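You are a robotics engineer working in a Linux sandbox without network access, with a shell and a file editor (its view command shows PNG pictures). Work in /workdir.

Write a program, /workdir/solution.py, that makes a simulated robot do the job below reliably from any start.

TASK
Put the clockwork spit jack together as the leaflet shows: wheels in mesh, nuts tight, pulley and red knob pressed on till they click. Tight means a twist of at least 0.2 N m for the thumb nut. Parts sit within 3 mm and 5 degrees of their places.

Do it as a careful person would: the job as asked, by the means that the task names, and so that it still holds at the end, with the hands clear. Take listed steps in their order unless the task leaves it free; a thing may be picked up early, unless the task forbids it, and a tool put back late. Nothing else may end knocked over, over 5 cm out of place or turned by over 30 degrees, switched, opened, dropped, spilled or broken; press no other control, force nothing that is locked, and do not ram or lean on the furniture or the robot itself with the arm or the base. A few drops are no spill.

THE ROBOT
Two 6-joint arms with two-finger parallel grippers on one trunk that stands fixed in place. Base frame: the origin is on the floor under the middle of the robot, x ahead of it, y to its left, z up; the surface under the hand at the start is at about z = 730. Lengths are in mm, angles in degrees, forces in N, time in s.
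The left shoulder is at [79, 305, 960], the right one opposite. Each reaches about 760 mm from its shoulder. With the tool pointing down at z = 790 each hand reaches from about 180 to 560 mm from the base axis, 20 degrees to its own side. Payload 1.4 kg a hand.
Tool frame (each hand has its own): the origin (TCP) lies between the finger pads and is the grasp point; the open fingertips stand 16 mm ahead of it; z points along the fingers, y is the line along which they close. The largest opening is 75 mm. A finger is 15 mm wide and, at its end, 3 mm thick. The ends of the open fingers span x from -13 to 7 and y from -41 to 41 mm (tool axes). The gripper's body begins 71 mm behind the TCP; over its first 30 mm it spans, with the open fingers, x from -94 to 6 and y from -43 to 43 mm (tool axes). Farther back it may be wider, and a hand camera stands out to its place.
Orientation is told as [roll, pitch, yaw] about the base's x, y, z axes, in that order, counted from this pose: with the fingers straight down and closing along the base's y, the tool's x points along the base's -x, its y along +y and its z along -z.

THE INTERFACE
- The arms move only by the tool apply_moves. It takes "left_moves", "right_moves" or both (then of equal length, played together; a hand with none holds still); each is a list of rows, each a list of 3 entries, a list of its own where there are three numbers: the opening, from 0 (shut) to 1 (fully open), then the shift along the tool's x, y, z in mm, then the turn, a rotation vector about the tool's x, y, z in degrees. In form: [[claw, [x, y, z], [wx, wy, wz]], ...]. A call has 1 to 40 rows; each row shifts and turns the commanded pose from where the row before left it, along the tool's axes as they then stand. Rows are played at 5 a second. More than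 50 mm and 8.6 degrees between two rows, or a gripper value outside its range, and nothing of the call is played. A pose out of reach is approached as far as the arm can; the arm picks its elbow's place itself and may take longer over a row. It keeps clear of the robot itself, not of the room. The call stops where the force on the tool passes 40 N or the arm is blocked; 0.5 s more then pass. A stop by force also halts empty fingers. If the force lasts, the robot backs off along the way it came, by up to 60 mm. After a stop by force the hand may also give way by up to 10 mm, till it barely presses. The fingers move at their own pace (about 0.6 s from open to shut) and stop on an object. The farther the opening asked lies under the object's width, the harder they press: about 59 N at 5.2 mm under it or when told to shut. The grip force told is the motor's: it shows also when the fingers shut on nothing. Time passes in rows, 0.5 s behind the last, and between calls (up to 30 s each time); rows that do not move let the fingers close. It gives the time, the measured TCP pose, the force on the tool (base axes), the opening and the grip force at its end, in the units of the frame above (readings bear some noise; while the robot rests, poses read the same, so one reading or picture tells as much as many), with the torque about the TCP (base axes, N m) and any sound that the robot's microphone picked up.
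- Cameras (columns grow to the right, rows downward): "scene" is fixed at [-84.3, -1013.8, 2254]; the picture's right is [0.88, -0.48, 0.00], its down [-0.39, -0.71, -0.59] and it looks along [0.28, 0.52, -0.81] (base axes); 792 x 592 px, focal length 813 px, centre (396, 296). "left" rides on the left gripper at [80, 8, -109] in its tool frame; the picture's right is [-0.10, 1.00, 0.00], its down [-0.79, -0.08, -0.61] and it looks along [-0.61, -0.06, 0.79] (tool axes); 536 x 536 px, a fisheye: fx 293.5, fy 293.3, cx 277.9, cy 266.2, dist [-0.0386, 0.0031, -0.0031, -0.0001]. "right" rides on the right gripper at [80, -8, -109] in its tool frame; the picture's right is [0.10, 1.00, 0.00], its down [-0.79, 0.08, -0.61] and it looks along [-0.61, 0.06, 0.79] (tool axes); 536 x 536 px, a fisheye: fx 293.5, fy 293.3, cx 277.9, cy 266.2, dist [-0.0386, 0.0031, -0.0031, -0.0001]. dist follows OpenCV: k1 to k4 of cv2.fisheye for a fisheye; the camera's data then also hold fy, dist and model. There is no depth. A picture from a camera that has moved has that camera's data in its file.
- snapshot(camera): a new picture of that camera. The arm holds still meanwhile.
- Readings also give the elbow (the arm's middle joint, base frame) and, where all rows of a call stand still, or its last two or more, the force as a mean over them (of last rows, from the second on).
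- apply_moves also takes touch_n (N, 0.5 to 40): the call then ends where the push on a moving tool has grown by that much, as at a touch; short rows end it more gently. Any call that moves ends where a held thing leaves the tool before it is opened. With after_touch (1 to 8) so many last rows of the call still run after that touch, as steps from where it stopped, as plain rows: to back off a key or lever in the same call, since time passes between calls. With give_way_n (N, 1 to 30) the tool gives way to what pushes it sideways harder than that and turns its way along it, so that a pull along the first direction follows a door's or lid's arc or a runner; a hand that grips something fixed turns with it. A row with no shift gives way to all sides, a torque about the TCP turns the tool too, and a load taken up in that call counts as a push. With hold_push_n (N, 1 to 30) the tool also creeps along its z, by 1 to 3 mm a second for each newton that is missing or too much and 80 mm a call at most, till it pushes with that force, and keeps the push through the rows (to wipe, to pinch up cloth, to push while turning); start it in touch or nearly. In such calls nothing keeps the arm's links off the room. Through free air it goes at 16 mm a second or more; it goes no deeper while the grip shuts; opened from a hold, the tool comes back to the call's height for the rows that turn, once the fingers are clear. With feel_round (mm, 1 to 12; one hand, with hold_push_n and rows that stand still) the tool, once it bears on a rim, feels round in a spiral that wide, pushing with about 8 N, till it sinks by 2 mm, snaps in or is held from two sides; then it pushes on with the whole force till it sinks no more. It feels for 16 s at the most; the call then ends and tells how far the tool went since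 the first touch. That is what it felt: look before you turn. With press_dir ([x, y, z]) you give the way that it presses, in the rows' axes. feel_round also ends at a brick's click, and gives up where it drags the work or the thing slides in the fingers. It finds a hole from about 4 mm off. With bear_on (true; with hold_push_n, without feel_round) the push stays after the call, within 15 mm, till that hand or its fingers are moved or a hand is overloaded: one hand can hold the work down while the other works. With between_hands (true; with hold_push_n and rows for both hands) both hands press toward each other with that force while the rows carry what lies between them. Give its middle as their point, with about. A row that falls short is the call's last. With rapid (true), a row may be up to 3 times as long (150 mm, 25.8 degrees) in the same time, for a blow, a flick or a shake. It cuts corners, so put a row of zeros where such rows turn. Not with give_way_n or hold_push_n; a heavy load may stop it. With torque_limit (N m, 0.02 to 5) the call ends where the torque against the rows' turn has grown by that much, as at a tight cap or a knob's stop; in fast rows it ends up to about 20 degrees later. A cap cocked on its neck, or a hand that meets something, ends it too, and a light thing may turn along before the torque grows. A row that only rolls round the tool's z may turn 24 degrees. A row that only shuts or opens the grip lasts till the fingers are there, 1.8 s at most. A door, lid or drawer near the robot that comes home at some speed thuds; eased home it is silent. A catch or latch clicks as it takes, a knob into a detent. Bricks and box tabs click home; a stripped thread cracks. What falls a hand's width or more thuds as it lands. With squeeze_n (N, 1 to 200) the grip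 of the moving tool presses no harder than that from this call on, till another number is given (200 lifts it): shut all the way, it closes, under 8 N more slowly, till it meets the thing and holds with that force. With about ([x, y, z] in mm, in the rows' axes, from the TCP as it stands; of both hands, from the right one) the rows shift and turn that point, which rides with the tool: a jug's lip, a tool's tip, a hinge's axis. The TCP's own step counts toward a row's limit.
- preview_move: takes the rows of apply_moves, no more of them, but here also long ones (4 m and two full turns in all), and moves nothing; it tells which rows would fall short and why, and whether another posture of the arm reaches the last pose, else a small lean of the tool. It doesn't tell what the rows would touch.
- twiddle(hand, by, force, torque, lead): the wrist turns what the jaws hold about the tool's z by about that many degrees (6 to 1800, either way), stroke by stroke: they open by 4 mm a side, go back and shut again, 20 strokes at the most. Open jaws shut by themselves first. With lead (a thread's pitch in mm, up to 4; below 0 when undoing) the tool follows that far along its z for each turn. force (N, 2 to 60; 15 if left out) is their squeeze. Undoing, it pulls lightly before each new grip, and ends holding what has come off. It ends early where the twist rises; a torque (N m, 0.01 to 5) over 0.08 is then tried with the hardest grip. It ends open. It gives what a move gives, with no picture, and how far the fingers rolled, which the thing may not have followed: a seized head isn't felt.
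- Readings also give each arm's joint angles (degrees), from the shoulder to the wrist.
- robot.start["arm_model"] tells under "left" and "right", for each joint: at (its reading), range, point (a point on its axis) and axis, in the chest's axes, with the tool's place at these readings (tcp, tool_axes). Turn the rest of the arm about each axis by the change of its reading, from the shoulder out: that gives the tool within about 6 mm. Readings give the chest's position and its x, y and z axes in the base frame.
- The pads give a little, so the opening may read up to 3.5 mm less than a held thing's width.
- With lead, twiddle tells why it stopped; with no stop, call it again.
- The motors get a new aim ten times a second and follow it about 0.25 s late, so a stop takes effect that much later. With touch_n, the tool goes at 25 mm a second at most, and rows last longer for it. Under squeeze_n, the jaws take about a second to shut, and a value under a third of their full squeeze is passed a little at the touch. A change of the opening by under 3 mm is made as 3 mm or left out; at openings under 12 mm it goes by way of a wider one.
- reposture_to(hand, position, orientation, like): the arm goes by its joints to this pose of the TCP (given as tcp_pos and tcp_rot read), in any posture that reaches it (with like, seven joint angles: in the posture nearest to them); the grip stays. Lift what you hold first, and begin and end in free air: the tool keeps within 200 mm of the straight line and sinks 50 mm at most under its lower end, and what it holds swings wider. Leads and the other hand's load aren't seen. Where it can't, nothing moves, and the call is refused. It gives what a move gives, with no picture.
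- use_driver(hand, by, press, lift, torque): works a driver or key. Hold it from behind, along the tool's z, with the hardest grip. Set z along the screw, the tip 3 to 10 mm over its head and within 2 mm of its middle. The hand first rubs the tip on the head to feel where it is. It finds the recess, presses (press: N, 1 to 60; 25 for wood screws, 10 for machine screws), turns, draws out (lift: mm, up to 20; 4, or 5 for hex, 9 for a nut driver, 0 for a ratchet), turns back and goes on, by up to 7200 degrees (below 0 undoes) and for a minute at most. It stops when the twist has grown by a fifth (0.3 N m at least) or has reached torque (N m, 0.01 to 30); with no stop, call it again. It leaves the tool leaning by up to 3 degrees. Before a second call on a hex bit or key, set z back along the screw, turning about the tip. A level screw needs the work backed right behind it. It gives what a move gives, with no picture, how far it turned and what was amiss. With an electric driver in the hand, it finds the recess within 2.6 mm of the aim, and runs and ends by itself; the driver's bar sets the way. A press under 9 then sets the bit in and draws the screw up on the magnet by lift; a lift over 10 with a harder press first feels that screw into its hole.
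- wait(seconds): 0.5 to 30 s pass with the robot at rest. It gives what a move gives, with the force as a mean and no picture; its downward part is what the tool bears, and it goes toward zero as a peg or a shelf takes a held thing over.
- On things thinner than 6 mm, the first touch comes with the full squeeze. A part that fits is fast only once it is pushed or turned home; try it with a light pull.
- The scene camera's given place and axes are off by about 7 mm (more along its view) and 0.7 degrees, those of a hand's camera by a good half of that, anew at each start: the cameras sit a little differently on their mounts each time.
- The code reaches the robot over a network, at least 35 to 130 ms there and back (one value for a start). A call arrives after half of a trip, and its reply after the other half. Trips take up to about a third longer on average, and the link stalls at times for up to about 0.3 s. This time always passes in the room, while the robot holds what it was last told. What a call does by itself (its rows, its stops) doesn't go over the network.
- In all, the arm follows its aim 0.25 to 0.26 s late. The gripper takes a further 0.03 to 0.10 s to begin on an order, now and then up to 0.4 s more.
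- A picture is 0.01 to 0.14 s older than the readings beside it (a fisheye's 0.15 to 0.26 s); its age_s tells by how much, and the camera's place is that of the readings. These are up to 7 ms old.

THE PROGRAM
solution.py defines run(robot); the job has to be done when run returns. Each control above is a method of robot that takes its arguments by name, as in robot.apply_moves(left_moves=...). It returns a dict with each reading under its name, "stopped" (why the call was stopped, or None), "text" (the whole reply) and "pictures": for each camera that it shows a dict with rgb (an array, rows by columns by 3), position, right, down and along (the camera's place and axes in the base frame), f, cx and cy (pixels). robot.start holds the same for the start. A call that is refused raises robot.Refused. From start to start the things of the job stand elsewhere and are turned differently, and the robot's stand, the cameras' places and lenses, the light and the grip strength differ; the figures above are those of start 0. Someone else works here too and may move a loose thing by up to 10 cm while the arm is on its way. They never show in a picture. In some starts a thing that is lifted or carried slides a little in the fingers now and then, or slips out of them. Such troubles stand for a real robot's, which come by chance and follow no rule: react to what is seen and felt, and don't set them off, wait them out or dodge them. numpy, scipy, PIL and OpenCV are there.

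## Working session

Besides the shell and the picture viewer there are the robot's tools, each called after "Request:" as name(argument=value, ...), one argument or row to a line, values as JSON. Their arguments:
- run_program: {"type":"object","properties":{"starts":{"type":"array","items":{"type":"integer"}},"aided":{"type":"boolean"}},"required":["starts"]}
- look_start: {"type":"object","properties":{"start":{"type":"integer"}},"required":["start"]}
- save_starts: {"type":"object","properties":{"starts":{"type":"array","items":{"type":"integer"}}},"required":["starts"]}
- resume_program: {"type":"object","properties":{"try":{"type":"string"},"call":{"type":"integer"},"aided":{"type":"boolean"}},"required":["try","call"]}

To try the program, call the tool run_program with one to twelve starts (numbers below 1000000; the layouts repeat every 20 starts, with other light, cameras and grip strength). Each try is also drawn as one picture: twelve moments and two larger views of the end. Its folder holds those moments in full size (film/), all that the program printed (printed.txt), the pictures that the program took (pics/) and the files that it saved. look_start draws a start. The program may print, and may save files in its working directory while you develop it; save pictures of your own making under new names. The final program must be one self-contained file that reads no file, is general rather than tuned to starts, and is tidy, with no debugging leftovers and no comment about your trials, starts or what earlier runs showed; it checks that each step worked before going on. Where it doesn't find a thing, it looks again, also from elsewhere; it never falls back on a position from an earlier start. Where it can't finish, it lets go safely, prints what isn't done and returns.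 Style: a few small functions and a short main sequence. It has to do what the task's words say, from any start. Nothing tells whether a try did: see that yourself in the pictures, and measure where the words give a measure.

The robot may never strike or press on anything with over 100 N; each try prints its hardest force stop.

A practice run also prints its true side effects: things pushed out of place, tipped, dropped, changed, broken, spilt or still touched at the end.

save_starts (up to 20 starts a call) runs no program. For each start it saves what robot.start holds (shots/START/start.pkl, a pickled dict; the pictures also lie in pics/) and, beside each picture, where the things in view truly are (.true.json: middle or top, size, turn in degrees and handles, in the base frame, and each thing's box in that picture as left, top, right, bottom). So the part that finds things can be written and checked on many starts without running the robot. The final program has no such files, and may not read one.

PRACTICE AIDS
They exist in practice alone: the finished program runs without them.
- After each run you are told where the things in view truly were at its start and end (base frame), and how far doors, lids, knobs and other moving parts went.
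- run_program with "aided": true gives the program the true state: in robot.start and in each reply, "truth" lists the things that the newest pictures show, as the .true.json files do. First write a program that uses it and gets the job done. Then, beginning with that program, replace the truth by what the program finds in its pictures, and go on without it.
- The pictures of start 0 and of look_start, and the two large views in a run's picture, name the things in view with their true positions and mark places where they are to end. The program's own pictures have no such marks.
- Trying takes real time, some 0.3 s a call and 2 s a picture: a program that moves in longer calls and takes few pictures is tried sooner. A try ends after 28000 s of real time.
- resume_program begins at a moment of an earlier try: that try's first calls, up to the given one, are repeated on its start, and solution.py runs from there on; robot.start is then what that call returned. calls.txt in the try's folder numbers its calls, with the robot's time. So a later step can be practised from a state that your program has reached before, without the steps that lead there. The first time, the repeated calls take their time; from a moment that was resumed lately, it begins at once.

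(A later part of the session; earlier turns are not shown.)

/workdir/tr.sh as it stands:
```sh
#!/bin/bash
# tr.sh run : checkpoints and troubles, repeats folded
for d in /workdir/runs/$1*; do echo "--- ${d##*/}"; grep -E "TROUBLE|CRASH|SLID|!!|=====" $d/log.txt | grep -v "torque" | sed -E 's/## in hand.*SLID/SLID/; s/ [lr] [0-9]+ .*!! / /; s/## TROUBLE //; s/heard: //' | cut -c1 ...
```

```bash
cd /workdir && cat src/65_plan* src/70_handle* src/27_kinds*
```

```text
# ---------------------------------------------------------------- choosing grasps

Stop = namedtuple("Stop", "poses extra rise final")    # poses to put a part in next, and what each costs from there on
TO_WRIST = unit(np.array([-44.0, 0, -215]))    # a push along this line doesn't bend the wrist
REGRASP = 4.0    # what one more move costs
SITE = np.array([310, 0])    # where both hands work with ease
LEDGES = [(ARBOR[0] - 20, 0, PLATE + 23.5), (15, 0, DECK), (-88, 13, DECK)]    # on the barrel and on the bridge


def hardship(arm, relief, grasps, poses, rise, pushed=False, least=-1.0):
    """How awkward each of the grasps is with the part at each of the poses."""
    tools = poses[None] @ np.array([grasp.T for grasp in grasps])[:, None]
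    cost = np.full(tools.shape[:2], np.inf)
    for width in {grasp.width for grasp in grasps}:
        ok = np.array([grasp.width == width for grasp in grasps])[:, None] & (tools[..., 2, 2] < -0.3) & (np.abs(tools[..., 2, 1]) < 0.55)
        ok[ok] = carry_all(tools[ok], WRIST.corners[::2])[..., 2].min(1) > TABLE_TOP + 6
        ease = np.minimum(arm.ease(tools[ok]), arm.ease(pose([0, 0, rise]) @ tools[ok]) + 2)
        ok[ok] = ease > 4
        ease, tool = ease[ease > 4], tools[ok]
        room = relief.hand_room(tool, width + GAPS[0])
        room[room < 1] = np.maximum(room[room < 1], np.minimum(relief.hand_room(tool[room < 1], width + GAPS[-1]), 2) / 2 - 0.5)
        aslant = (25 if pushed else 1) * (1 - (tool[:, 2, :3] @ TO_WRIST) ** 2)
        cost[ok] = np.where(room >= least, (12 / ease) ** 2 + 2 / np.maximum(room, 1) + 3 * np.maximum(1 - room, 0) + aslant + 8 * tool[:, 2, 1] ** 2, np.inf)
    return cost + sum(REGRASP * (np.linalg.norm((tools - T) * [1, 1, 1, 0.02], axis=(2, 3)) < 0.7) for T in arm.shunned)


def taking(bench, relief, kind, poses):
    """For each arm and grasp: what it costs to take a part at the best of some poses that are all the same, and that pose."""
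    cost = np.concatenate([hardship(arm, relief, kind.grasps, poses, 25) for arm in bench.arms])
    return cost.min(1) + np.tile([grasp.flaw for grasp in kind.grasps], 2), poses[cost.argmin(1)]


def leaving(bench, relief, kind, stop):
    """For each arm and grasp, what it costs to put a part at a stop."""
    return np.concatenate([hardship(arm, relief, kind.grasps, stop.poses, stop.rise, stop.final) + stop.extra for arm in bench.arms]).min(1)


def resting(shape, spot, R):
    """The pose in which a thing with these axes touches down with its middle over the spot."""
    middle = R @ shape.middle
    return pose([spot[0] - middle[0], spot[1] - middle[1], spot[2] - (shape.corners @ R[2]).min()], R)


def rests(thing, spots, lying, risk=0.0):
    """Stops on the spots: upright or nearly; if lying, also as the part lies now, and a disc on its edge."""
    kind, yaws = thing.kind, [turn(UP, yaw) for yaw in range(0, 360, 30)]
    axes = yaws[:max(1, 12 // len(kind.spins))]
    if lying:
        axes = axes + [yaw @ thing.T[:3, :3] for yaw in yaws if not upright(thing.T, 40)]
        axes = axes + [yaw @ ON_EDGE for yaw in yaws if kind.lean and thing.T[2, 2] < -0.5]
    for spot, R in product(spots, axes):
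        tilts = [tilt for tilt in (0, -15, 15, -30, 30) if abs(tilt) <= kind.lean]
        spins = [spin for spin in kind.spins[:, :3, :3] if R[2, 2] > 0.7 or abs((R @ spin)[2, 1]) < 0.3 or len(kind.spins) < 5]
        poses = [resting(kind.shape, spot, R @ spin @ turn([0, 1, 0], tilt)) for tilt in tilts for spin in spins]
        yield Stop(np.array(poses), np.repeat(risk + (spot[2] < MAT_TOP - 1) + np.abs(tilts) / 10, len(spins)), 25, False)


def free_spots(bench, without, half=55):
    """Level places with room round them, handy for either arm: on the mat, where parts show best, and on the table."""
    top = bench.relief(without).tops[0].reshape(Relief.SIZE)[::3, ::3]
    places = np.dstack([np.stack(np.indices(top.shape), -1) * 3.0 + Relief.LOW, top])
    on_table = (np.abs(carry(inverse(bench.mat.T), places)[..., :2]) < TABLE_HALF - half - 20).all(-1)
    window = cv2.getStructuringElement(cv2.MORPH_ELLIPSE, (2 * (half // 3) + 1,) * 2)
    free = on_table & (cv2.dilate(top, window) - cv2.erode(top, window) < 1) & (np.linalg.norm(places[..., :2] - SITE, axis=2) > 230)
    floors = [places[free & (np.abs(top - height) < 1)] for height in (MAT_TOP, TABLE_TOP)]
    return [floor[np.linalg.norm((floor[:, :2] - [330, y]) * [1, 0.6], axis=1).argmin()] for floor in floors if len(floor) for y in (280, -280)]


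def ledges(bench, thing):
    """Free places on the jack, where a slim part can be stood up with the hand far aslant."""
    relief, foot = bench.relief(thing), thing.shape.corners[thing.shape.corners[:, 2] < 16]
    spots = carry(bench.frame.T, LEDGES)
    return [spot for spot in spots if relief.room(pose(spot + UP)[None], foot)[0] > 0 > relief.room(pose(spot - UP)[None], np.zeros((1, 3)))[0]]


def plan(bench, thing, goal):
    """The arm and grasp that begin the easiest way to bring a part to the goal, and the stops on such ways."""
    kind, stops = thing.kind, [goal]
    first, starts = taking(bench, bench.relief(), kind, thing.T @ kind.twins)
    relief = bench.relief(without=thing)
    onward = leaving(bench, relief, kind, goal)
    if (first + onward).min() > 2.2 * REGRASP and kind is not frame:
        stages = [*rests(thing, free_spots(bench, thing), True), *rests(thing, ledges(bench, thing), False, REGRASP)]
        puts, takes = [leaving(bench, relief, kind, stop) for stop in stages], [taking(bench, relief, kind, stop.poses[stop.extra == stop.extra.min()])[0] for stop in stages]
        for _ in range(3):
            further = [REGRASP + (take + onward).min() for take in takes]
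            onward = np.min([onward] + [put + cost for put, cost in zip(puts, further)], 0)
        stops += [stop._replace(extra=stop.extra + cost) for stop, cost in zip(stages, further)]
    best = np.argmin(first + onward)
    say('plan', kind.name, round(angle_between(thing.T[:3, 2], UP)), 'cost', first[best].round(1), onward[best].round(1), len(stops))
    if not np.isfinite(first[best] + onward[best]):
        raise Stuck(f"no grasp brings the {kind.name} to its place")
    thing.T = starts[best]
    return bench.arms[best // len(kind.grasps)], kind.grasps[best % len(kind.grasps)], stops


def next_stop(bench, arm, stops):
    """The best of the stops for a part as it lies in the hand, and its pose there."""
    grasp, relief = Grasp(inverse(arm.held), round(arm.width + 1), 0), bench.relief()
    costs = [hardship(arm, relief, [grasp], stop.poses, stop.rise, stop.final, -3)[0] + stop.extra for stop in stops]
    stop, cost = min(zip(stops, costs), key=lambda pair: pair[1].min())
    say('next', stop.final, cost.min().round(1), round(angle_between(stop.poses[cost.argmin()][:3, 2], UP)))
    if not np.isfinite(cost.min()):
        raise Stuck(f"the {arm.thing.kind.name} can't be put down as it is held")
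    arm.wish = stop.poses[cost.argmin()] @ grasp.T
    return stop, stop.poses[cost.argmin()]
# ---------------------------------------------------------------- picking up and putting down

IN_HAND = np.array([2.0, 0.5, 1.0, 0.7, 1.5, 1.0])    # doubts on a held part's pose, in the tool's axes
SLID = np.array([3.0, 0.5, 3.0, 0.7, 6.0, 1.0])


def between_pads(held, grasp):
    """A part's pose in the tool's axes once the pads have squared it."""
    held = pose(R=swing(held[:3, :3] @ grasp.T[:3, 1], np.array([0, 1.0, 0]))) @ held
    return pose([0, -carry(held, grasp.T[:3, 3])[1], 0]) @ held


def in_hand(arm, view):
    """Measures how a part lies in the fingers, where it may have slid."""
    kind, tool, expected = arm.thing.kind, arm.tool(), arm.part
    clue = Evidence(view, carry(expected, kind.shape.middle), (), cell_for(kind))
    slides = np.array(list(product(range(-6, 7, 2), range(-8, 13, 2), range(-18, 19, 6))))
    poses = np.array([tool @ pose([x, 0, z], turn([0, 1, 0], tilt)) @ arm.held for x, z, tilt in slides])
    slid = poses[np.argmax(clue.support(kind, poses)[:, SHIFT, SHIFT] * (1 - np.linalg.norm(slides / [60, 100, 150], axis=1)))]
    tried = []
    for guess, spread, usual in (expected, IN_HAND, 1.8), (slid, SLID, 1):
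        T, share, _ = fit(kind.shape, guess, [view], trust_about(guess, tool, spread))
        tried.append((usual * (share * clue.support(kind, T[None])[0, SHIFT, SHIFT] + 15), T))
    say('in hand', *[(round(m / u - 15), gap(inverse(tool) @ T, arm.held)) for (m, T), u in zip(tried, (1.8, 1))], 'SLID' * int(tried[1][0] > tried[0][0]))
    T = max(tried, key=lambda pair: pair[0])[1]
    snap(view, carry(T, kind.shape.middle), kind.shape.radius + 20, [(kind.shape, T)], 'hand')
    arm.held = inverse(tool) @ T


def approach(bench, arm, thing, grasp):
    """Brings the open hand over a part and makes sure of its pose."""
    tool = arm.wish = thing.T @ grasp.T
    rise = max(25, carry(thing.T, thing.shape.corners)[:, 2].max() + 8 - carry(tool, fingers(0).corners)[:, 2].min())
    bench.go(arm, eased(arm, raised(tool, rise)), bench.relief().opening_at(tool, grasp.width))
    view = arm.look()
    merit, T = confirm(bench, thing, [view])
    say('approach', thing.kind.name, arm.side, round(merit), T is not None and gap(T, thing.T), grasp.width, grasp.T[:3, 3], grasp.T[:3, 2])
    snap(view, thing.middle, thing.shape.radius + 25, [(thing.shape, thing.T if T is None else T)], f'pick {merit:.0f}')
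    if merit < LIKELY or thing.kind.apart(T, thing.T)[0] > 6:
        thing.sure = False
        raise Stuck(f"the {thing.kind.name} isn't where it was")
    thing.T = T


def pick(bench, arm, thing, grasp):
    """Takes a part up till it hangs clear."""
    approach(bench, arm, thing, grasp)
    tool, thing.sure = thing.T @ grasp.T, False
    arm.move(raised(tool, 14), 8)
    arm.settle(raised(tool, 12), 1.5)
    arm.move(tool, 4)
    miss = arm.settle(tool, 1.5, tries=3)
    say('at', miss, arm.bias)
    arm.grip(0, squeeze_n=60)
    if abs(arm.width + 1.5 - grasp.width) > 3.5:
        raise Stuck(f"the fingers missed the {thing.kind.name}")
    bench.things.remove(thing)
    arm.thing, arm.held, arm.clicked = thing, between_pads(inverse(arm.tool()) @ thing.T, grasp), False
    arm.move(eased(arm, raised(tool, bench.relief().rise(*thing.body))), 6)
    in_hand(arm, arm.look())


def steer(arm, goal, offset, step=3.0):
    """Moves a held part toward an offset from a pose; gives the offset that it gets to."""
    arm.move(pose(offset) @ goal @ inverse(arm.held), step)
    return (arm.part - goal)[:3, 3]


def withdraw(bench, arm, rise):
    """Opens the fingers, draws them out from under whatever overhangs them, and lifts the hand."""
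    arm.grip(bench.relief().opening_at(arm.tool(), arm.width + 1.5))
    if arm.tool()[2, 2] > -0.8 and bench.relief().hand_room(arm.tool()[None], arm.width)[0] < -3:
        arm.move(eased(arm, raised(arm.tool() @ pose([0, 0, -30]), 2)), 6)
    arm.move(eased(arm, raised(arm.tool(), rise)), 6)


def let_go(bench, arm, T):
    """Eases off and leaves a part, which is taken to be at this pose."""
    thing, arm.thing = arm.thing, None
    arm.relax()
    thing.T = T
    bench.things.append(thing)
    withdraw(bench, arm, max(25, carry(T, thing.shape.corners)[:, 2].max() + 6 - carry(arm.tool(), fingers(0).corners)[:, 2].min()))


def put_down(bench, arm, end):
    """Sets a held part down on the table or the mat."""
    bench.go(arm, raised(end, 20) @ inverse(arm.held))
    in_hand(arm, arm.look())
    end = arm.thing.kind.nearest(end, arm.part)
    steer(arm, end, 8 * UP, 5)
    at = steer(arm, end, -3 * UP, 2)
    if at[2] < -1.5 or arm.force[2] < 1:
        at = steer(arm, end, [*at[:2], at[2] - 4], 2)
    say('down', gap(arm.part, end), arm.force)
    arm.thing.sure = upright(end, 2)
    let_go(bench, arm, pose([*at[:2], 0]) @ end)


def fetch(bench, choose, goal):
    """Takes up a part, if need be by way of other places, so that it can be put at the goal; gives the arm that holds it."""
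    for _ in range(5):
        thing = choose()
        if not thing.sure:
            inspect(bench, thing)
        arm, grasp, stops = plan(bench, thing, goal)
        pick(bench, arm, thing, grasp)
        stop, end = next_stop(bench, arm, stops)
        if stop is goal:
            return arm
        put_down(bench, arm, end)
    raise Stuck(f"the {thing.kind.name} doesn't come to lie right")


def recover(bench):
    """After a mishap: leaves both hands empty and in free air, and makes sure of the frame."""
    for arm in bench.arms:
        thing, arm.push = arm.thing, 0.0
        arm.shunned, arm.wish = arm.shunned + [arm.wish] * (arm.wish is not None), None
        if thing and arm.width > 1.2:
            with suppress(Stuck):
                arm.move(eased(arm, raised(arm.tool(), bench.relief().rise(thing.shape, arm.part))), 6)
                thing.T = arm.part
                put_down(bench, arm, next_stop(bench, arm, list(rests(thing, free_spots(bench, None, max(55, round(thing.shape.radius))), True)))[1])
        if arm.thing is bench.frame:
            thing.T = level(arm.part, MAT_TOP)
            bench.things.append(thing)
        elif arm.thing:
            bench.lost[thing.kind] = arm.tool()[:3, 3]
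        if thing:
            thing.sure, arm.thing = False, None
        if arm.claw == 0 or bench.relief().hand_room(arm.tool()[None], arm.width)[0] < 3:
            withdraw(bench, arm, 40)
    if not bench.frame.sure:
        find_jack(bench)
# ---------------------------------------------------------------- the parts, and how they can be held

Grasp = namedtuple("Grasp", "T width flaw")    # the tool's pose in the part's axes, the width held, and what speaks against it
Hold = namedtuple("Hold", "low high width floor azimuths at flaw", defaults=(0, [0], (0, 0), 0))    # an upright band that the pads may take
PAD_POINTS = np.array([[2.0, 0, 13.5], [2, 0, 11], [0, 0, 7], [-1, 0, 2]])
FINGERS_DOWN = np.diag([-1.0, 1.0, -1.0])
ROUND = range(0, 360, 10)


def leaning(azimuth, pitch):
    """The tool's axes with the fingers pointing so far off straight down, toward the azimuth."""
    return turn(UP, azimuth) @ turn([0, 1, 0], -pitch) @ FINGERS_DOWN


class Kind:
    """A sort of part. Spins are the turns about its axis that change nothing, and flip is such a turn end for end."""

    def __init__(self, name, shape, weight, holds, spins=ROUND, flip=None, lean=0):
        self.name, self.shape, self.weight, self.holds, self.flip = name, shape, weight, holds, flip
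        self.lean = lean    # degrees off upright from which it still drops on its foot
        self.spins = np.array([pose(R=turn(UP, angle)) for angle in spins])
        self.twins = self.spins if flip is None else np.concatenate([self.spins, flip @ self.spins])

    def nearest(self, T, like):
        """T at the spin and flip that come nearest to another pose."""
        T = T if self.flip is None or T[:3, 2] @ like[:3, 2] > 0 else T @ self.flip
        M = inverse(T) @ like
        angle, period = np.degrees(np.arctan2(M[1, 0] - M[0, 1], M[0, 0] + M[1, 1])), 360 / len(self.spins)
        return T @ pose(R=turn(UP, angle if len(self.spins) == len(ROUND) else round(angle / period) * period))

    def apart(self, A, B):
        """How far two poses lie apart, in millimetres and degrees."""
        A = self.nearest(A, B)
        return np.linalg.norm(carry(A, self.shape.middle) - carry(B, self.shape.middle)), np.linalg.norm(gap(A, B)[3:])

    @cached_property
    def grasps(self):
        found, tip = [], fingers(0).corners[fingers(0).corners[:, 2] > 0]
        skin = self.shape.skin(2.5 if self.weight < 3 else 5.0)
        for (rank, hold), pitch, pad in product(enumerate(self.holds), range(-140, 141, 10) if self.weight < 3 else range(-20, 61, 10), PAD_POINTS):
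            R, middle = leaning(0, pitch), (hold.low + hold.high) / 2
            clear = max(middle, hold.floor + 2 - ((tip - pad) @ R[2]).min())    # a height at which the fingertips keep off the floor
            for height in {clear, middle} if abs(pitch) > 40 and clear > middle + 2 else {clear}:
                line = pad + np.outer(np.arange(hold.low, hold.high, 0.5) - height, R[2])
                contact = 0.5 * (fingers(0).distance(line + [0, 1, 0]) < 0).sum()
                for azimuth in hold.azimuths if contact >= 4 else []:
                    T = pose([*hold.at, height], leaning(azimuth, pitch)) @ pose(-pad)
                    points = carry(inverse(T), skin)
                    if fingers(round(hold.width) + 5).distance(points).min() > 1 and WRIST.distance(points).min() > 5:
                        found.append(Grasp(T, hold.width, hold.flaw + 0.3 * rank + 6 / contact + pad[2] / 20 + 1.5 * (pad[2] > 12)))
        return found


OVER = turn([1, 0, 0], 180)
frame = Kind("frame", FRAME, 12.3, [Hold(28, 58, 6, 22, ROUND[::2], PINS[0])], [0])
barrel = Kind("spring barrel", BARREL, 2.0, [Hold(34, 55, 16, 26)], lean=15)
large_wheel = Kind("large wheel", LARGE_WHEEL, 1.0, [Hold(37, 55, 15.6, 33), Hold(55, 69, 9.8, 55)])
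small_wheel = Kind("small wheel", SMALL_WHEEL, 0.7, [Hold(38, 55, 15.6, 39), Hold(8, 24, 12.6)])
fly = Kind("fly", FLY, 0.5, [Hold(43, 55, 12.4, 43.5, (0, 180)), Hold(43, 55, 42.4, 0, (90, 270)), Hold(8, 30, 12.4, 0, ROUND[::2])], (0, 180))
pillar = Kind("pillar", PILLAR, 0.5, [Hold(28, 56, 15.6), Hold(49, 56, 15.8), Hold(22, 34, 15.2)], flip=pose([0, 0, 56], OVER))
bridge = Kind("bridge", BRIDGE, 3.0, [Hold(0, 4.9, 37.3, -12, (0, 180), (-22, 0.2)), Hold(4.9, 26.2, 9.6, 5, ROUND[::2], BELL_POST, 3)], [0])
nut = Kind("thumb nut", NUT, 0.4, [Hold(4, 15, 25.2, 1)], lean=15)
ratchet = Kind("ratchet", RATCHET, 0.3, [Hold(0, 9, 31.6, 0, (0, 30, 60))], range(0, 360, 90), lean=30)
pawl = Kind("pawl", PAWL, 0.1, [Hold(0, 9, 12, 0, (0, 180, 20, 200, -20, 160, 40, 220)), Hold(0, 9, 28.3, 0, (90, 270), (8.1, 0), 2)], [0], lean=15)
key = Kind("key", KEY, 0.3, [Hold(25, 38, 4.6, 25, (0, 180)), Hold(0, 20, 12.4, 0, (0, 90, 180, 270)), Hold(26, 36, 44.8, 0, (90, 270))], (0, 180))
pulley = Kind("pulley", PULLEY, 0.1, [Hold(0, 13, 30.2)], lean=30)
bell = Kind("bell", BELL, 0.8, [Hold(19.6, 30.4, 15.8, 19.5), Hold(0, 8, 49)], lean=30)
knob = Kind("red knob", KNOB, 0.05, [Hold(0, 12, 13.2)], lean=15)

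# A part's place in the frame's axes. Lead is how far it goes down from its peg's tip, sink how much of that it goes unforced,
# and catch how far off the tip it still slips over it.
Seat = namedtuple("Seat", "kind at height lead sink catch yaws", defaults=[7, 1.7, (0,)])
SEATS = [Seat(barrel, ARBOR, PLATE, 81.5), Seat(large_wheel, PINS[0], PLATE, 46), Seat(small_wheel, PINS[1], PLATE, 46),
         Seat(fly, PINS[2], PLATE, 46, yaws=range(0, 180, 15)), *[Seat(pillar, at, PLATE, 72.2) for at in STUDS],
         Seat(bridge, (0, 0), DECK - 4.9, 25), *[Seat(nut, at, DECK, 11.3, 5) for at in STUDS],
         Seat(ratchet, ARBOR, DECK, 21, catch=1.0), Seat(pawl, PAWL_PIN, DECK, 13, yaws=(-25,)), Seat(key, ARBOR, DECK + 9, 12, catch=0.8),
         Seat(pulley, PINS[0], DECK + 1.5, 8.5, 6.5), Seat(bell, BELL_POST, DECK + 4, 19), Seat(knob, BELL_POST, DECK + 34, 5.8, 4.5)]
```

```bash
cd /workdir && cat src/40_arm* src/25_models* src/50_fit*
```

```text
# ---------------------------------------------------------------- the arms

JOINTS = [0, 1, 3, 4, 5, 6]
FRICTION = np.array([0.35, 0.95, 0.45, 0.45, 0.4, 0.45])    # degrees that a joint trails its command
PLAY = np.array([0.2, 0.05, 0.0, 0.0, 0.06, 0.03])          # degrees that a link trails its motor
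SAG = np.array([0.0, 0.055, 0.06, 0.35, 0.45, 0.0])         # degrees that a joint gives to each N m
STIFFNESS = np.radians([80, 80, 80, 10, 10, 10])            # N m for each degree that a joint is off its command
STRETCH = 16    # degrees that the elbow stays bent
TRUNK = nudged(np.eye(4), np.array([0, 0, 0, 0, -0.66, 0]), 960 * UP)    # the trunk leans back a little, which no reading tells


class Stuck(Exception):
    """A step that cannot be done as things stand."""


class Arm:
    """One arm, steered by true poses: fault holds its joint offsets and its camera's place on the mount."""

    def __init__(self, robot, side):
        self.robot, self.side = robot, side
        model, chest = robot.start["arm_model"][side], robot.start["chest position"]
        self.zero, self.limits = np.array(model["at"])[JOINTS], np.array(model["range"])[JOINTS]
        self.pivots, self.axes = carry(TRUNK, np.add(model["point"], chest))[JOINTS], unit(model["axis"] @ TRUNK[:3, :3].T)[JOINTS]
        self.tip = TRUNK @ pose(np.add(model["tcp"], chest), Rotation.from_matrix(np.transpose(model["tool_axes"])).as_matrix())
        self.base = self.pivots[0]
        self.fault, self.slack, self.q, self.claw = np.zeros(12), np.zeros(6), self.zero, 1.0
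        self.thing, self.held, self.push = None, None, 0.0    # what the hand holds, its pose in the tool's axes, and a push on it
        self.clicked, self.wish, self.shunned = False, None, []    # wish is the tool's pose that a step is after; those that failed are shunned
        self.note(robot.start)
        self.slack, self.lead, self.bias, self.aim = np.zeros(6), np.zeros(6), np.zeros(6), self.q
        self.picture = robot.start["pictures"][side]
        self.lens = inverse(self.chain(self.q)[0]) @ TRUNK @ View(self.picture).told

    @property
    def joints(self):
        return self.q + self.slack

    @property
    def part(self):
        """The pose of what the hand holds."""
        return self.tool() @ self.held

    @property
    def load(self):
        return self.thing and (self.thing.shape, self.held)

    def chain(self, q):
        """The tool's pose at these joint angles, with each joint's axis and a point on it."""
        R, shift, axes, pivots = np.eye(3), np.zeros(3), np.zeros((6, 3)), np.zeros((6, 3))
        for i, angle in enumerate(np.radians(q - self.zero)):
            axes[i], pivots[i] = R @ self.axes[i], R @ self.pivots[i] + shift
            R = R @ cv2.Rodrigues(self.axes[i] * angle)[0]
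            shift = pivots[i] - R @ self.pivots[i]
        return pose(shift, R) @ self.tip, axes, pivots

    def rates(self, q, point=None):
        """The tool's pose, and how a point riding with it shifts and turns for a degree of each joint."""
        T, axes, pivots = self.chain(q)
        return T, np.vstack([np.radians(np.cross(axes, (T[:3, 3] if point is None else point) - pivots)).T, axes.T])

    def bend(self, q, fault):
        """How much farther the joints truly stand than they read."""
        T, axes, pivots = self.chain(q)
        middles = np.vstack([pivots[:1], (pivots[1:-1] + pivots[2:]) / 2, [carry(T, [-40, 0, -90])]])
        weights = np.triu(np.tile([0, 1.4, 1.0, 0.45, 0.4, 0.7], (6, 1))) * 9.81e-3
        arms = weights @ middles - weights.sum(1)[:, None] * pivots
        return fault[:6] + SAG * (axes[:, 1] * arms[:, 0] - axes[:, 0] * arms[:, 1])

    def tool(self, q=None, fault=None):
        q = self.joints if q is None else q
        return self.chain(q + self.bend(q, self.fault if fault is None else fault))[0]

    def mount(self, fault=None):
        return nudged(self.lens, (self.fault if fault is None else fault)[6:])

    def joints_for(self, poses):
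        """The joint angles at which the chain ends in each of the poses."""
        (e1, n, _, _, e5, e6), (p1, p2, p3, p4, p5, p6) = self.axes, self.pivots
        wrist, M = p6 + e6 * ((p5 - p6) @ e6), poses @ inverse(self.tip)
        goal = M[:, :3, :3] @ wrist + M[:, :3, 3]
        yaw = spun(e1, wrist - p1, goal - p1)
        goal, ahead, aside = (spin(e1, -yaw, v) for v in (goal - p1, M[:, :3, :3] @ e6, M[:, :3, :3] @ e5))
        pitch = spun(n, e5, np.cross(n, ahead) * np.sign(np.cross(n, e6) @ e5))
        lean = spun(e5, e6, spin(n, -pitch, ahead))
        roll = spun(e6, e5, spin(e5, -lean, spin(n, -pitch, aside)))
        upper, fore, span = (v - (v @ n)[..., None] * n for v in (p3 - p2, p4 - p3, goal + p1 - p2 - spin(n, pitch, wrist - p4)))
        cosine = ((span ** 2).sum(1) - upper @ upper - fore @ fore) / (2 * np.linalg.norm(upper) * np.linalg.norm(fore))
        elbow = np.degrees(np.arccos(np.clip(cosine, -1, 1))) * np.sign(spun(n, upper, fore)) - spun(n, upper, fore)
        shoulder = spun(n, upper + spin(n, elbow, fore), span)
        return wrap(self.zero + np.c_[yaw, shoulder, elbow, pitch - shoulder - elbow, lean, roll])

    def ease(self, poses):
        """By how many degrees the joints keep off their limits at each of these true poses."""
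        q = self.joints_for(poses) - self.fault[:6] - SAG * [0, 5, 3, 1, 0, 0]
        return np.minimum(q - self.limits[:, 0] - [0, 0, STRETCH, 0, 0, 0], self.limits[:, 1] - q).min(1)

    def solve(self, T):
        """The readings at which the tool truly stands at T."""
        if self.ease(T[None])[0] < 0:
            raise Stuck("a pose is out of reach")
        q = self.joints_for(T[None])[0]
        here, J = self.rates(q)
        q = q + np.linalg.solve(J.T @ J + 0.01 * np.eye(6), J.T @ gap(T, here))
        return q - self.bend(q, self.fault)

    def note(self, reply):
        """Takes in the readings of a reply."""
        self.clicked |= "snap" in reply["text"] or "click" in reply["text"]
        read = TRUNK @ pose(reply[self.side + "_tcp_pos"],
                            Rotation.from_euler("xyz", reply[self.side + "_tcp_rot"], degrees=True).as_matrix() @ FINGERS_DOWN)
        rough = np.array(reply[self.side + "_joint angles"])[JOINTS]
        here, J = self.rates(rough)
        self.shift_to(rough + np.linalg.solve(J.T @ J + np.eye(6), J.T @ gap(read, here)))
        self.width = reply[self.side + "_gripper_width"]
        self.force, self.torque = (np.array(reply[self.side + name]) for name in ("_wrist_force", "_torque"))

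    def shift_to(self, q):
        self.slack = np.clip(self.slack - (q - self.q), -PLAY, PLAY)
        self.q = q

    def play(self, aims, claw=None, **options):
        """Commands these joint angles one after the other; gives why the arm stopped, if it did."""
        self.claw = self.claw if claw is None else claw
        rows, last = [], self.chain(self.aim)[0]
        for T in (self.chain(q)[0] for q in aims):
            step = gap(T, last)
            count = int(max(np.linalg.norm(step[:3]) / 48, np.linalg.norm(step[3:]) / 8.2)) + 1
            for _ in range(count):
                rows.append([self.claw, *((step.reshape(2, 3) / count) @ last[:3, :3]).tolist()])
                last = nudged(last, step / count)
        for first in range(0, len(rows), 40):
            reply = self.robot.apply_moves(**{self.side + "_moves": rows[first:first + 40]}, **options)
            self.note(reply)
            if reply["stopped"]:
                break
        self.aim = self.q if reply["stopped"] else aims[-1]
        if self.thing and self.width < 1.2:
            raise Stuck(f"the {self.thing.kind.name} has slipped out of the fingers")
        return reply["stopped"]

    def effort(self, q):
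        """How far the command has to lie beyond the joints for the hand to bear its load and push it down."""
        if not self.thing:
            return 0
        T, axes, pivots = self.chain(q)
        middle, foot = carry(T @ self.held, [self.thing.shape.middle, np.zeros(3)])
        return np.cross(axes, self.thing.kind.weight * (middle - pivots) - self.push * (foot - pivots))[:, 2] / 1000 / STIFFNESS

    def follow(self, path, claw=None, free=False, **options):
        """Leads the links along a path of joint angles, each command ahead by the joint's friction; in free air it learns from the miss."""
        here, lead, aims = self.joints, self.lead, []
        for q in path:
            way = np.clip((q - here) / 0.08, -1, 1)
            lead = lead * (1 - np.abs(way)) + way * (FRICTION + PLAY)
            aims.append(q + lead + self.bias + self.effort(q))
            here = q
        self.lead, stopped = lead, self.play(aims, claw, **options)
        if free and not stopped:
            self.bias = np.clip(self.bias + 0.4 * (here - self.joints), -3, 3)
        return stopped

    def line(self, T, step=30.0, start=None, about=np.zeros(3)):
        """Joint angles along the way to T on which a point of the tool goes straight."""
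        here, T = (X @ pose(about) for X in (self.tool() if start is None else start, T))
        way = gap(T, here)
        count = int(max(np.linalg.norm(way[:3]), 5 * np.linalg.norm(way[3:])) / step) + 1
        return [self.solve(nudged(here, way * k / count) @ pose(-about)) for k in range(1, count + 1)]

    def move(self, T, step=30.0, claw=None, **options):
        return self.follow(self.line(T, step), claw, **options)

    def settle(self, T, within=0.5, about=np.zeros(3), tries=4):
        """Repeats the command till a point of the tool rests near its place; gives what is still missing."""
        for k in range(tries + 1):
            miss = carry(T, about) - carry(self.tool(), about)
            if k == tries or np.linalg.norm(miss * [1, 1, 0.5]) < within:
                return miss
            self.follow([self.solve(T)] * 2, free=True)

    def relax(self):
        """Stops pushing on whatever the hand touches."""
        self.push, self.lead = 0.0, np.zeros(6)
        self.follow([self.joints])

    def grip(self, opening, **options):
        """Sets the fingers' opening (mm) with the arm at rest."""
        self.play([self.aim], float(np.clip(opening / 75, 0, 1)), **options)

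    def look(self):
        return self.own(View(self.robot.snapshot(camera=self.side)["pictures"][self.side]), self.joints, self.width)

    def imagine(self, T):
        """The view from a pose of the tool, to tell what it would show."""
        view = self.own(View(self.picture), self.joints, 75)
        view.T = T @ self.mount()
        return view

    def own(self, view, q, width):
        """Places a view that this arm took at the given readings."""
        view.arm, view.q, view.width, view.T = self, q, width, self.tool(q) @ self.mount()
        view.masks = [(shape, inverse(self.mount())) for shape in (PALM, fingers(round(width), 0.7))]
        return view
TABLE_TOP, MAT_TOP = 730.0, 742.0
TABLE_HALF = np.array([355, 590])    # how far the table goes from the mat's middle
PLATE = 13.0    # height of the frame's plate top over its feet
STUDS = [(-88.0, 40.0), (-88.0, -40.0), (90.0, 0.0)]
ARBOR, PINS = (-52.9, 0.0), [(-12.8, 9.0), (18.3, -6.9), (46.9, 5.0)]

FRAME = Shape(rounded(block(-107.1, 107.3, -57.4, 57.2, 7.6, 12.4, BLACK)), block(-25.3, 49.6, -51.8, -38.3, 12.4, 12.7, BRASS),
              *[lathe([2.7, 12.4, 2.7, 84.5, 1.3, 86.2], STEEL, at, sides=12) for at in STUDS],
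              *[lathe([3, 12.4, 3, 57.7, 1.6, 60.1], STEEL, at, sides=12) for at in PINS],
              lathe([4, 12.4, 4, 74.5], STEEL, ARBOR, sides=12), block(ARBOR[0] - 3, ARBOR[0] + 3, -3, 3, 74.5, 94.4, STEEL))
PEGS = [(-97.7, -267.1, 6), (-97.7, -208.5, 6), (-97.7, -151, 6), (-29.4, -321.6, 9.5), (-96.7, 159.7, 7), (-96.7, 217.7, 7), (-96.7, 279.9, 13),
        (-96.7, 335.4, 13), (-96.7, 390.5, 13), (-34.5, 418.6, 13), (-29.4, 354.7, 13), (-24.4, 272.2, 13), (-4.4, 180, 13)]
BLOCKS = (40.6, -324.3, 12)    # where the bridge lies on its two blocks
MAT_SHAPE = Shape(rounded(block(-124.2, 124.2, -440, 440, -10, -0.2, MAT)), *[unseen(block(12, 70, y - 6, y + 6, 0, 12, PEG)) for y in (-393, -236)],
                  *[rounded(lathe([2.5, 0, 2.5, height - 1, 1.5, height], PEG, (x, y), sides=8)) for x, y, height in PEGS])
LEAFLET = Shape(stack([[[x, y, z] for x, y in [(front, -500), (300, -500), (300, 500), (front, 500)]] for front, z in ((160, 0), (250, 300))], MAT))
UNSEEN = Shape(block(250, 700, -700, 700, TABLE_TOP, 840, MAT))    # the room that things may take before they are found
PLATFORM = Shape(block(140, 164, -440, 440, 800, 895, BLACK))    # the front of the robot's own
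DECK = PLATE + 56 + 4.9    # height of the bridge's top
PAWL_PIN, BELL_POST = (-80.1, -8.1), (44.5, 0.0)
ON_EDGE = turn([1, 0, 0], 90)


def wheel(inner, root, tip, low, high):
    return [lathe([root, low, root, high], BRASS, sides=28), hole(inner, high), unseen(lathe([tip, low + 1, tip, high - 1], BRASS, solid=False))]


def saw(tip, root, height):
    outline = [radius * turn(UP, 30 * k + lead)[:, 0] for k in range(12) for radius, lead in ((root, -1), (tip, 0))]
    return stack([np.add(outline, z * UP) for z in (0, height)], BLUE, solid=False)


BARREL = Shape(lathe([26.3, 0, 26.3, 18], BLACK, sides=28), lathe([29.4, 18, 29.4, 23.5], BRASS, sides=28), lathe([8, 23.5, 8, 55], STEEL),
               hole(4, 55), unseen(lathe([34, 19, 34, 23], BRASS, solid=False)))
LARGE_WHEEL = Shape(lathe([6.3, 0, 6.3, 27], STEEL), unseen(lathe([10.5, 18, 10.5, 24], STEEL)), *wheel(19, 23.3, 28, 27, 31),
                    lathe([7.8, 31, 7.8, 55], BRASS), lathe([4.9, 55, 4.9, 69, 3.6, 71], STEEL))
SMALL_WHEEL = Shape(lathe([6.3, 0, 6.3, 34], STEEL), unseen(lathe([10.5, 26, 10.5, 32], STEEL)), *wheel(15, 19.3, 24, 34, 38),
                    lathe([7.8, 38, 7.8, 55], BRASS))
FLY = Shape(lathe([6.2, 0, 6.2, 43], STEEL), unseen(lathe([10.5, 33, 10.5, 40], STEEL)), lathe([6.2, 43, 6.2, 55], BRASS),
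            block(6.2, 21.2, -0.9, 0.9, 43, 55, COPPER), block(-21.2, -6.2, -0.9, 0.9, 43, 55, COPPER))
PILLAR = Shape(lathe([7.9, 0, 7.9, 5, 6.3, 7, 6.3, 14, 7.6, 28, 6.3, 42, 6.3, 49, 7.9, 51, 7.9, 56], STEEL), hole(3.3, 56), hole(3.3, 0, facing=-1))
BRIDGE = Shape(block(-102, -72.1, -51.8, 51.8, 0, 4.9, BRASS), block(-72.1, 104.3, -18.4, 18.9, 0, 4.9, BRASS),
               *[hole(3.5, 4.9, at) for at in STUDS], hole(4.5, 4.9, ARBOR), hole(5.9, 4.9, PINS[0]),
               lathe([2.5, 4.9, 2.5, 16.5, 1.3, 18], STEEL, PAWL_PIN, sides=12), lathe([4.8, 4.9, 4.8, 26.2], STEEL, BELL_POST, sides=12),
               lathe([2.9, 26.2, 2.9, 43.5, 1.5, 45.2], STEEL, BELL_POST, sides=12))
NUT = Shape(lathe([6, 0, 6, 4], BRASS), lathe([12.6, 4, 12.6, 15], BRASS), hole(3, 15), hole(3, 0, facing=-1))
RATCHET = Shape(saw(15.8, 13.2, 9), unseen(lathe([13, 0, 13, 9], BLUE)), hole(3.7, 9, sides=4), hole(3.7, 0, facing=-1, sides=4))
PAWL = Shape(lathe([6, 0, 6, 9], STEEL), slab([(4, -4), (22.3, -1.5), (22.3, 1.5), (4, 4)], 0, 9, STEEL), hole(2.9, 9), hole(2.9, 0, facing=-1))
KEY = Shape(lathe([6.2, 0, 6.2, 20, 4, 24], BLACK), *[ring(9, 2.3, pose([x, 0, 31.2], ON_EDGE), BLACK) for x in (-11.1, 11.1)])
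PULLEY = Shape(lathe([15.1, 0, 15.1, 1.2, 10.5, 6.5, 15.1, 11.8, 15.1, 13], BEECH, sides=24), hole(5, 0, facing=-1))
BELL = Shape(lathe([24.7, 0, 24.2, 5, 22.7, 10, 19, 15, 12.5, 18.5, 7.9, 19.6], BRONZE, sides=28), lathe([7.9, 19.6, 7.9, 30.4], BRONZE), hole(3.1, 30.4))
KNOB = Shape(lathe([6.6, 0, 6.6, 12, 4.4, 14.8, 1.8, 15.7], RED), hole(3, 0, facing=-1))

# A finger from root to tip: height along the tool's z, far and near side (x), inner and outer face (y).
FINGER_RINGS = [(-63.7, -75, 8.5, 5.0, 23.6), (-51.2, -54.5, 9.2, 1.8, 21.7), (-12.6, -26, 8.0, 0.4, 6.7), (9, -8, 7.5, 0, 3.3),
                (16, -2.8, 6.8, 0, 2.5)]
PALM = Shape(block(-100, 12, -66, 66, -130, -61, FINGER))
WRIST = Shape(block(-96, 9, -62, 62, -105, -61, FINGER), lathe([45, -260, 45, -105], FINGER, (-44, 0), sides=8),
              block(0, 70, -20, 20, -150, -115, FINGER), block(62, 106, -28, 28, -140, -95, FINGER))


@cache
def fingers(opening, margin=0.0):
    """Both fingers in the tool's axes, thicker by a margin on all sides."""
    return Shape(*[stack([[[x, side * (opening / 2 + y), z + margin * (z > 0)]
                           for x, y in [(far - margin, inner - margin), (near + margin, inner - margin),
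                                        (near + margin, outer + margin), (far - margin, outer + margin)][::side]]
                          for z, far, near, inner, outer in FINGER_RINGS], FINGER) for side in (1, -1)])
# ---------------------------------------------------------------- fitting

LOOSE = np.array([20, 20, 20, 10, 10, 10.0])


def fit(shape, T, views, spread=LOOSE, blurs=(4, 3, 2, 1.5, 1, 1, 0.7), blockers=(), start=None):
    """Lays a thing's edges on those in the views, from a guess that is good to spread (mm and degrees).

    Gives the pose, the share of its edges that were found, and the information on the pose."""
    guess, T = T, T if start is None else start
    trust = np.diag(1 / np.square(spread)) if np.ndim(spread) == 1 else spread
    for blur in blurs:
        H, g, found, count = (sum(x) for x in zip(*[v.pull(shape, T, blockers, blur) for v in views]))
        T = nudged(T, np.linalg.solve(H + trust, g + trust @ gap(guess, T)))
    return T, found / max(count, 20), H


def trust_about(T, about, spread):
    """The information on a pose T whose doubts are given at another pose, in the axes of that one."""
    A = np.kron(np.eye(2), about[:3, :3].T) @ lever(about[:3, 3] - T[:3, 3])
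    return A.T / np.square(spread) @ A


def top_view(view, low, high, z, size):
    """The picture as it lies on a level plane, with x along rows and y along columns; and the plane's points."""
    grid = np.stack(np.meshgrid(np.arange(low[0], high[0], size), np.arange(low[1], high[1], size), [z], indexing="ij"), -1)[:, :, 0]
    return sample(view.rgb, view.project(grid)), grid
```

```bash
cd /workdir && sed -i "s/extra=\[l for l in r\['text'\].split('\\\\n') if l and 'joints allow' not in l/extra=[l for l in r['text'].split('\\\\n') if l and 'joints allow' not in l and 'stops so far' not in l/" t/common.py && grep -n "stops so far" t/common.py | cut -c1-200; sed -i 's/| grep -v "torque" |/| grep -v "torque" | grep -v "!! [^|]*stops so far[^|]*$" |/' tr.sh; ./tr.sh 032 | cut -c1-1200; awk -F'[][]' '$2>=398 && $2<=450' runs/032_start2/log.txt | cut -c1-210
```

```text
14:                extra=[l for l in r['text'].split('\n') if l and 'joints allow' not in l and 'stops so far' not in l and not l.startswith(('left_','right_','clock','chest','truth'))]
--- 032_start0
bring_frame[89] <[123] the frame isn't where it was> s0[151] <[155] the spring barrel isn't where it was> s1[189] s2[214] s3[235] s4[267] s5[343] s6[376] s7[404] s8[446] s9[554] <[658] the fingers missed the nut> +s10[781] <[784] the thumb nut isn't where it was> <[804] the arm doesn't get to its place> <[823] the thumb nut isn't where it was> +<[930] a thumb nut is nowhere to be seen> +++++++finished[1491] 
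--- 032_start2
bring_frame[90] <[105] stops so far: 1 | stopped in row 6 (right hand): the arm was blo> s0[116] s1[144] s2[169] <[177] the fingers missed the small wheel> <[188] the small wheel isn't where it was> s3[246] s4[280] s5[306] s6[370] s7[398] <[433] the bridge doesn't go home> <[528] a bridge is nowhere to be seen> ++++++++++finished[1350] 
--- 032_start3
bring_frame[89] s0[112] s1[150] s2[171] s3[191] s4[229] s5[313] s6[343] s7[366] s8[401] s9[533] <[669] stopped in row 1 (right hand): the held thing left the tool; the> s10[687] <[1180] a nut doesn't come tight> ++++<[3340] the fingers missed the nut> ++++++finished[3408] 
--- 032_start4
bring_frame[92] s0[113] s1[144] s2[175] s3[196] s4[258] <[279] SLID> s5[366] s6[391] s7[431] <[440] SLID> <[503] the bridge doesn't find its peg> <[592] a bridge is nowhere to be seen> ++++++++++finished[1404] 
--- 032_start5
bring_frame[90] s0[113] s1[149] <[170] SLID> <[181] the large wheel isn't where it was> s2[221] s3[246] s4[275] s5[298] s6[322] s7[343] s8[380] s9[588] <[681] the fingers missed the nut> +s10[748] s11[895] s12[939] <[948] stops so far: 1, the hardest at 40 N | stopped in row 3 (left ha> s13[975] s14[1019] <[1121] the pulley doesn't find its peg> +++++++++<[1923] the frame isn't where it was> +finished[1989] 
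--- 032_start8
bring_frame[91] s0[114] s1[151] s2[170] s3[194] s4[235] s5[258] s6[282] s7[309] <[380] the bridge doesn't go home> <[474] a bridge is nowhere to be seen> ++++++++++finished[1265] 
[398] ## jack 0.49 [-0.9  0.1  1.   0.3 -0.3 -0.1]
[398] ## height pillar 1 [(0.46, -0.6), (0.21, 3.2), (0.17, 4.5), (0.09, 9.2), (0.07, 11.1)] [-0.1  0.3 -0.6  0.   0.1 -0.1]
[398] ## ===== s7 clock 959.7 cpu 115 MB 344 22:42
[398] ## plan bridge 0 cost 2.4 0.5 1
[399] l 40  [324.9, 458.1, 926.4] F [1.7, 1.2, -0.1] M [0.02, -0.08, 0.0] w 30.0 0.1 !! stops so far: 1
[400] l 3  [304.1, 474.6, 928.8] F [1.6, 1.5, 1.3] M [0.0, -0.04, -0.03] w 30.0 0.0 !! stops so far: 1
[401] r 40  [528.0, -378.6, 886.5] F [-3.6, 0.5, -0.4] M [-0.03, -0.02, -0.01] w 51.5 0.0 !! stops so far: 1
[402] r 23  [579.2, -272.1, 824.1] F [3.6, 0.3, -0.9] M [0.0, 0.05, -0.01] w 51.5 0.1 !! stops so far: 1
[403] ## approach bridge right 748 [ 1.5 -1.1  1.2 -0.   0.1 -0. ] 37.3 [-20.8   0.2   9.3] [-0.2  0.  -1. ]
[404] r 6  [583.1, -280.9, 779.0] F [2.6, 0.5, 0.1] M [0.01, 0.03, -0.05] w 51.5 0.0 !! stops so far: 1
[405] r 2  [580.0, -282.0, 774.0] F [-2.2, 0.0, -0.9] M [0.01, 0.03, -0.02] w 51.5 0.0 !! stops so far: 1
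[406] r 2  [585.7, -282.4, 783.9] F [4.5, 1.1, -0.6] M [0.01, 0.01, -0.02] w 51.5 0.1 !! stops so far: 1
[407] r 2  [582.8, -282.2, 777.6] F [-1.6, 0.4, 1.0] M [0.02, -0.02, 0.0] w 51.5 0.1 !! stops so far: 1
[408] r 4  [583.2, -282.7, 766.3] F [-0.6, -0.4, 1.3] M [0.01, 0.04, -0.01] w 51.5 0.0 !! stops so far: 1
[408] ## at [-0.2 -0.3 -0.8] [ 0.4  0.4 -1.2  1.6  1.8 -0.1]
[409] r 1 {'squeeze_n': 60} [582.1, -282.5, 764.5] F [-4.1, -1.0, 2.1] M [-0.01, -0.04, 0.09] w 38.0 54.9 !! stops so far: 1
[410] r 4  [582.3, -283.4, 780.9] F [-2.8, 0.0, -5.2] M [-0.01, -0.02, -0.04] w 38.0 55.2 !! stops so far: 1
[411] ## in hand (318, array([ 0.1, -0.2,  1.2, -0.1,  0. , -0.1])) (359, array([-0.2, -0.2,  1.7, -0.1, -0.1, -0.2])) 
[411] ## next True 0.3 0
[411] ## next True 0.3 0
[412] r 40  [350.8, 12.0, 851.0] F [2.2, 2.8, -4.6] M [0.01, 0.0, 0.01] w 38.0 54.8 !! stops so far: 1
[413] r 7  [293.9, 32.5, 850.0] F [2.3, 2.4, -5.5] M [0.0, 0.02, 0.03] w 38.0 54.8 !! stops so far: 1
[414] ## in hand (344, array([ 0.4,  0.1, -0.9, -0.2,  0.3,  0.1])) (311, array([ 0.2, -0. , -0.4, -0.1,  0.2,  0.1])) 
[414] ## jack 0.84 [ 1.2 -0.6  3.4  0.2 -0.2 -0.4]
[415] r 3  [297.5, 29.8, 846.6] F [1.0, 2.6, -4.4] M [0.01, 0.03, 0.02] w 38.0 55.1 !! stops so far: 1
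[416] r 2  [293.3, 32.0, 843.8] F [-0.5, 1.0, -3.5] M [-0.02, 0.02, 0.01] w 38.0 55.5 !! stops so far: 1
[417] r 2  [292.2, 31.1, 840.7] F [-0.5, -1.0, -3.6] M [0.0, 0.03, 0.02] w 38.0 55.3 !! stops so far: 1
[418] r 4  [292.0, 32.4, 835.5] F [0.4, -0.4, -2.7] M [0.0, 0.0, -0.03] w 38.0 55.0 !! stops so far: 1
[419] r 4  [293.6, 31.7, 831.2] F [0.4, -0.8, -3.4] M [0.01, 0.03, -0.03] w 38.0 54.8 !! stops so far: 1
[419] ## tap [0. 0.] 0.0 [ 1.4  0.9 -6.7] [ 0.4 -0.8 -3.4] 15.19
[420] r 4  [294.1, 30.8, 829.1] F [-0.6, 1.0, 2.7] M [-0.21, 0.17, 0.13] w 38.0 54.6 !! stops so far: 1
[420] ## slide 0 [0. 0.] 6 [ 1.   0.6 16.2] [-0.3 -0.   0.1] [-0.6  1.   2.7]
[421] r 2  [291.8, 32.4, 829.6] F [0.5, -2.1, 0.4] M [0.2, 0.13, 0.13] w 38.0 54.9 !! stops so far: 1
[421] ## slide 0 [-1.4  1.4] 11 [ 0.5  0.7 16.3] [-0.3  0.   0.1] [ 0.5 -2.1  0.4]
[422] r 3  [294.9, 28.3, 830.7] F [0.8, 3.3, -3.4] M [-0.22, 0.05, -0.06] w 38.0 55.0 !! stops so far: 1
[422] ## slide 0 [-0. -4.] 11 [ 1.4 -1.8 17.1] [-0.  0.  0.] [ 0.8  3.3 -3.4]
[423] r 3  [294.9, 30.1, 829.3] F [-2.5, -2.8, -2.4] M [0.0, 0.03, 0.02] w 38.0 54.9 !! stops so far: 1
[423] ## slide 0 [2.8 2.8] 12 [ 1.7 -0.1 16.4] [-0.3  0.4  0.1] [-2.5 -2.8 -2.4]
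[424] r 3  [290.4, 31.5, 830.0] F [1.7, 1.7, -3.5] M [0.01, 0.02, -0.01] w 38.0 55.1 !! stops so far: 1
[424] ## slide 0 [-4.  0.] 11 [-0.9 -0.1 16.4] [ 0.1 -0.6  0. ] [ 1.7  1.7 -3.5]
[425] r 3  [293.7, 28.0, 826.8] F [-1.0, 0.3, -2.2] M [-0.02, 0.03, 0.03] w 38.0 55.0 !! stops so far: 1
[425] ## slide 0 [ 2.8 -2.8] 11 [ 0.3 -1.9 13.7] [ 0.4  0.3 -0. ] [-1.   0.3 -2.2]
[426] r 6  [293.9, 27.8, 819.1] F [-0.8, 2.0, 0.1] M [-0.28, 0.1, -0.01] w 38.0 54.9 !! stops so far: 1
[426] ## slide 0 [ 2.8 -2.8] -2 [ 0.5 -2.2  6.1] [0.2 0.5 0. ] [-0.8  2.   0.1]
[427] r 4  [291.5, 31.5, 818.5] F [-3.2, -5.9, -1.3] M [0.34, 0.1, 0.03] w 38.0 55.2 !! stops so far: 1
[427] ## slide 0 [0. 4.] -2 [ 0.2 -0.   5.6] [-0.1  0.1 -0.1] [-3.2 -5.9 -1.3]
[428] r 3  [291.5, 31.3, 819.0] F [1.8, 1.3, -1.3] M [0.23, 0.16, -0.02] w 38.0 55.1 !! stops so far: 1
[428] ## slide 0 [-2.8 -2.8] -2 [-0.  -0.4  5.2] [ 0.3 -0.2 -0.2] [ 1.8  1.3 -1.3]
[429] r 3  [294.0, 29.5, 816.9] F [-5.6, -4.8, -0.2] M [0.25, -0.2, -0.04] w 38.0 54.8 !! stops so far: 1
[429] ## slide 0 [ 4. -0.] -2 [ 0.5 -0.6  3.9] [0.2 0.8 0.1] [-5.6 -4.8 -0.2]
[430] r 3  [291.0, 31.6, 817.3] F [-0.1, -2.9, 1.1] M [0.32, 0.21, 0.03] w 38.0 54.8 !! stops so far: 1
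[430] ## slide 0 [-2.8  2.8] -2 [-0.4 -0.   4.5] [-0.4  0.3 -0.3] [-0.1 -2.9  1.1]
[431] r 3  [293.6, 28.6, 817.6] F [0.6, 3.2, -3.0] M [-0.29, 0.05, -0.01] w 38.0 54.7 !! stops so far: 1
[431] ## slide 0 [ 0. -4.] -2 [ 0.1 -1.7  3.9] [ 0.3 -0.  -0.1] [ 0.6  3.2 -3. ]
[432] r 3  [293.7, 29.9, 816.9] F [-3.1, -3.4, -0.9] M [0.26, 0.1, 0.11] w 38.0 55.2 !! stops so far: 1
[432] ## slide 0 [2.8 2.8] -2 [ 0.6 -0.5  4.1] [-0.5  0.6 -0. ] [-3.1 -3.4 -0.9]
[433] r 3  [290.8, 31.4, 818.0] F [2.9, 0.4, -2.1] M [0.16, 0.16, 0.02] w 38.0 54.8 !! stops so far: 1
[433] ## slide 0 [-4.  0.] -2 [-0.7 -0.4  4.4] [-0.  -0.2 -0.3] [ 2.9  0.4 -2.1]
[433] ## TROUBLE the bridge doesn't go home
[434] r 5  [292.8, 30.3, 844.0] F [-1.2, -0.6, -5.3] M [0.05, 0.02, 0.02] w 38.0 54.8 !! stops so far: 1
[434] ## next False inf 0
[435] r 1  [294.9, 32.6, 850.2] F [-0.1, -0.2, -1.2] M [0.05, 0.04, 0.02] w 53.8 0.1 !! stops so far: 1
[436] r 7  [296.7, 32.1, 895.4] F [-0.1, 0.1, -0.7] M [0.07, 0.01, 0.0] w 53.8 0.0 !! stops so far: 1
[437] r 34  [298.8, -472.3, 919.1] F [0.8, -1.2, -0.5] M [0.02, 0.03, 0.05] w 53.8 0.1 !! stops so far: 1
[438] l 40  [384.8, 105.8, 876.2] F [-4.3, 0.5, -0.3] M [0.06, -0.03, 0.02] w 74.6 0.1 !! stops so far: 1
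[439] l 14  [351.6, 12.4, 835.5] F [0.4, 0.3, 1.6] M [0.02, 0.0, -0.04] w 74.6 0.0 !! stops so far: 1
[441] l 29  [336.4, 33.8, 862.4] F [-1.4, 1.8, 0.8] M [-0.01, 0.01, 0.0] w 74.6 0.0 !! stops so far: 1
[443] l 29  [259.7, -3.9, 870.7] F [0.9, -1.4, 0.2] M [0.05, -0.02, -0.02] w 74.6 0.0 !! stops so far: 1
[445] l 28  [291.0, -27.2, 843.3] F [-2.0, 2.0, -0.7] M [0.04, -0.02, -0.06] w 74.6 0.1 !! stops so far: 1
[447] l 40  [357.8, 392.7, 917.8] F [3.5, 1.1, 0.0] M [-0.02, -0.02, 0.03] w 74.6 0.1 !! stops so far: 1
[448] l 10  [304.5, 475.1, 928.1] F [2.8, 1.0, 0.7] M [-0.03, 0.01, -0.01] w 74.6 0.0 !! stops so far: 1
[449] r 40  [360.3, -78.8, 884.1] F [-1.5, -0.6, -0.8] M [0.02, 0.02, 0.03] w 74.9 0.0 !! stops so far: 1
[450] r 8  [324.3, -12.2, 875.2] F [-1.8, -1.8, -0.2] M [0.04, -0.02, 0.05] w 74.9 0.0 !! stops so far: 1
```

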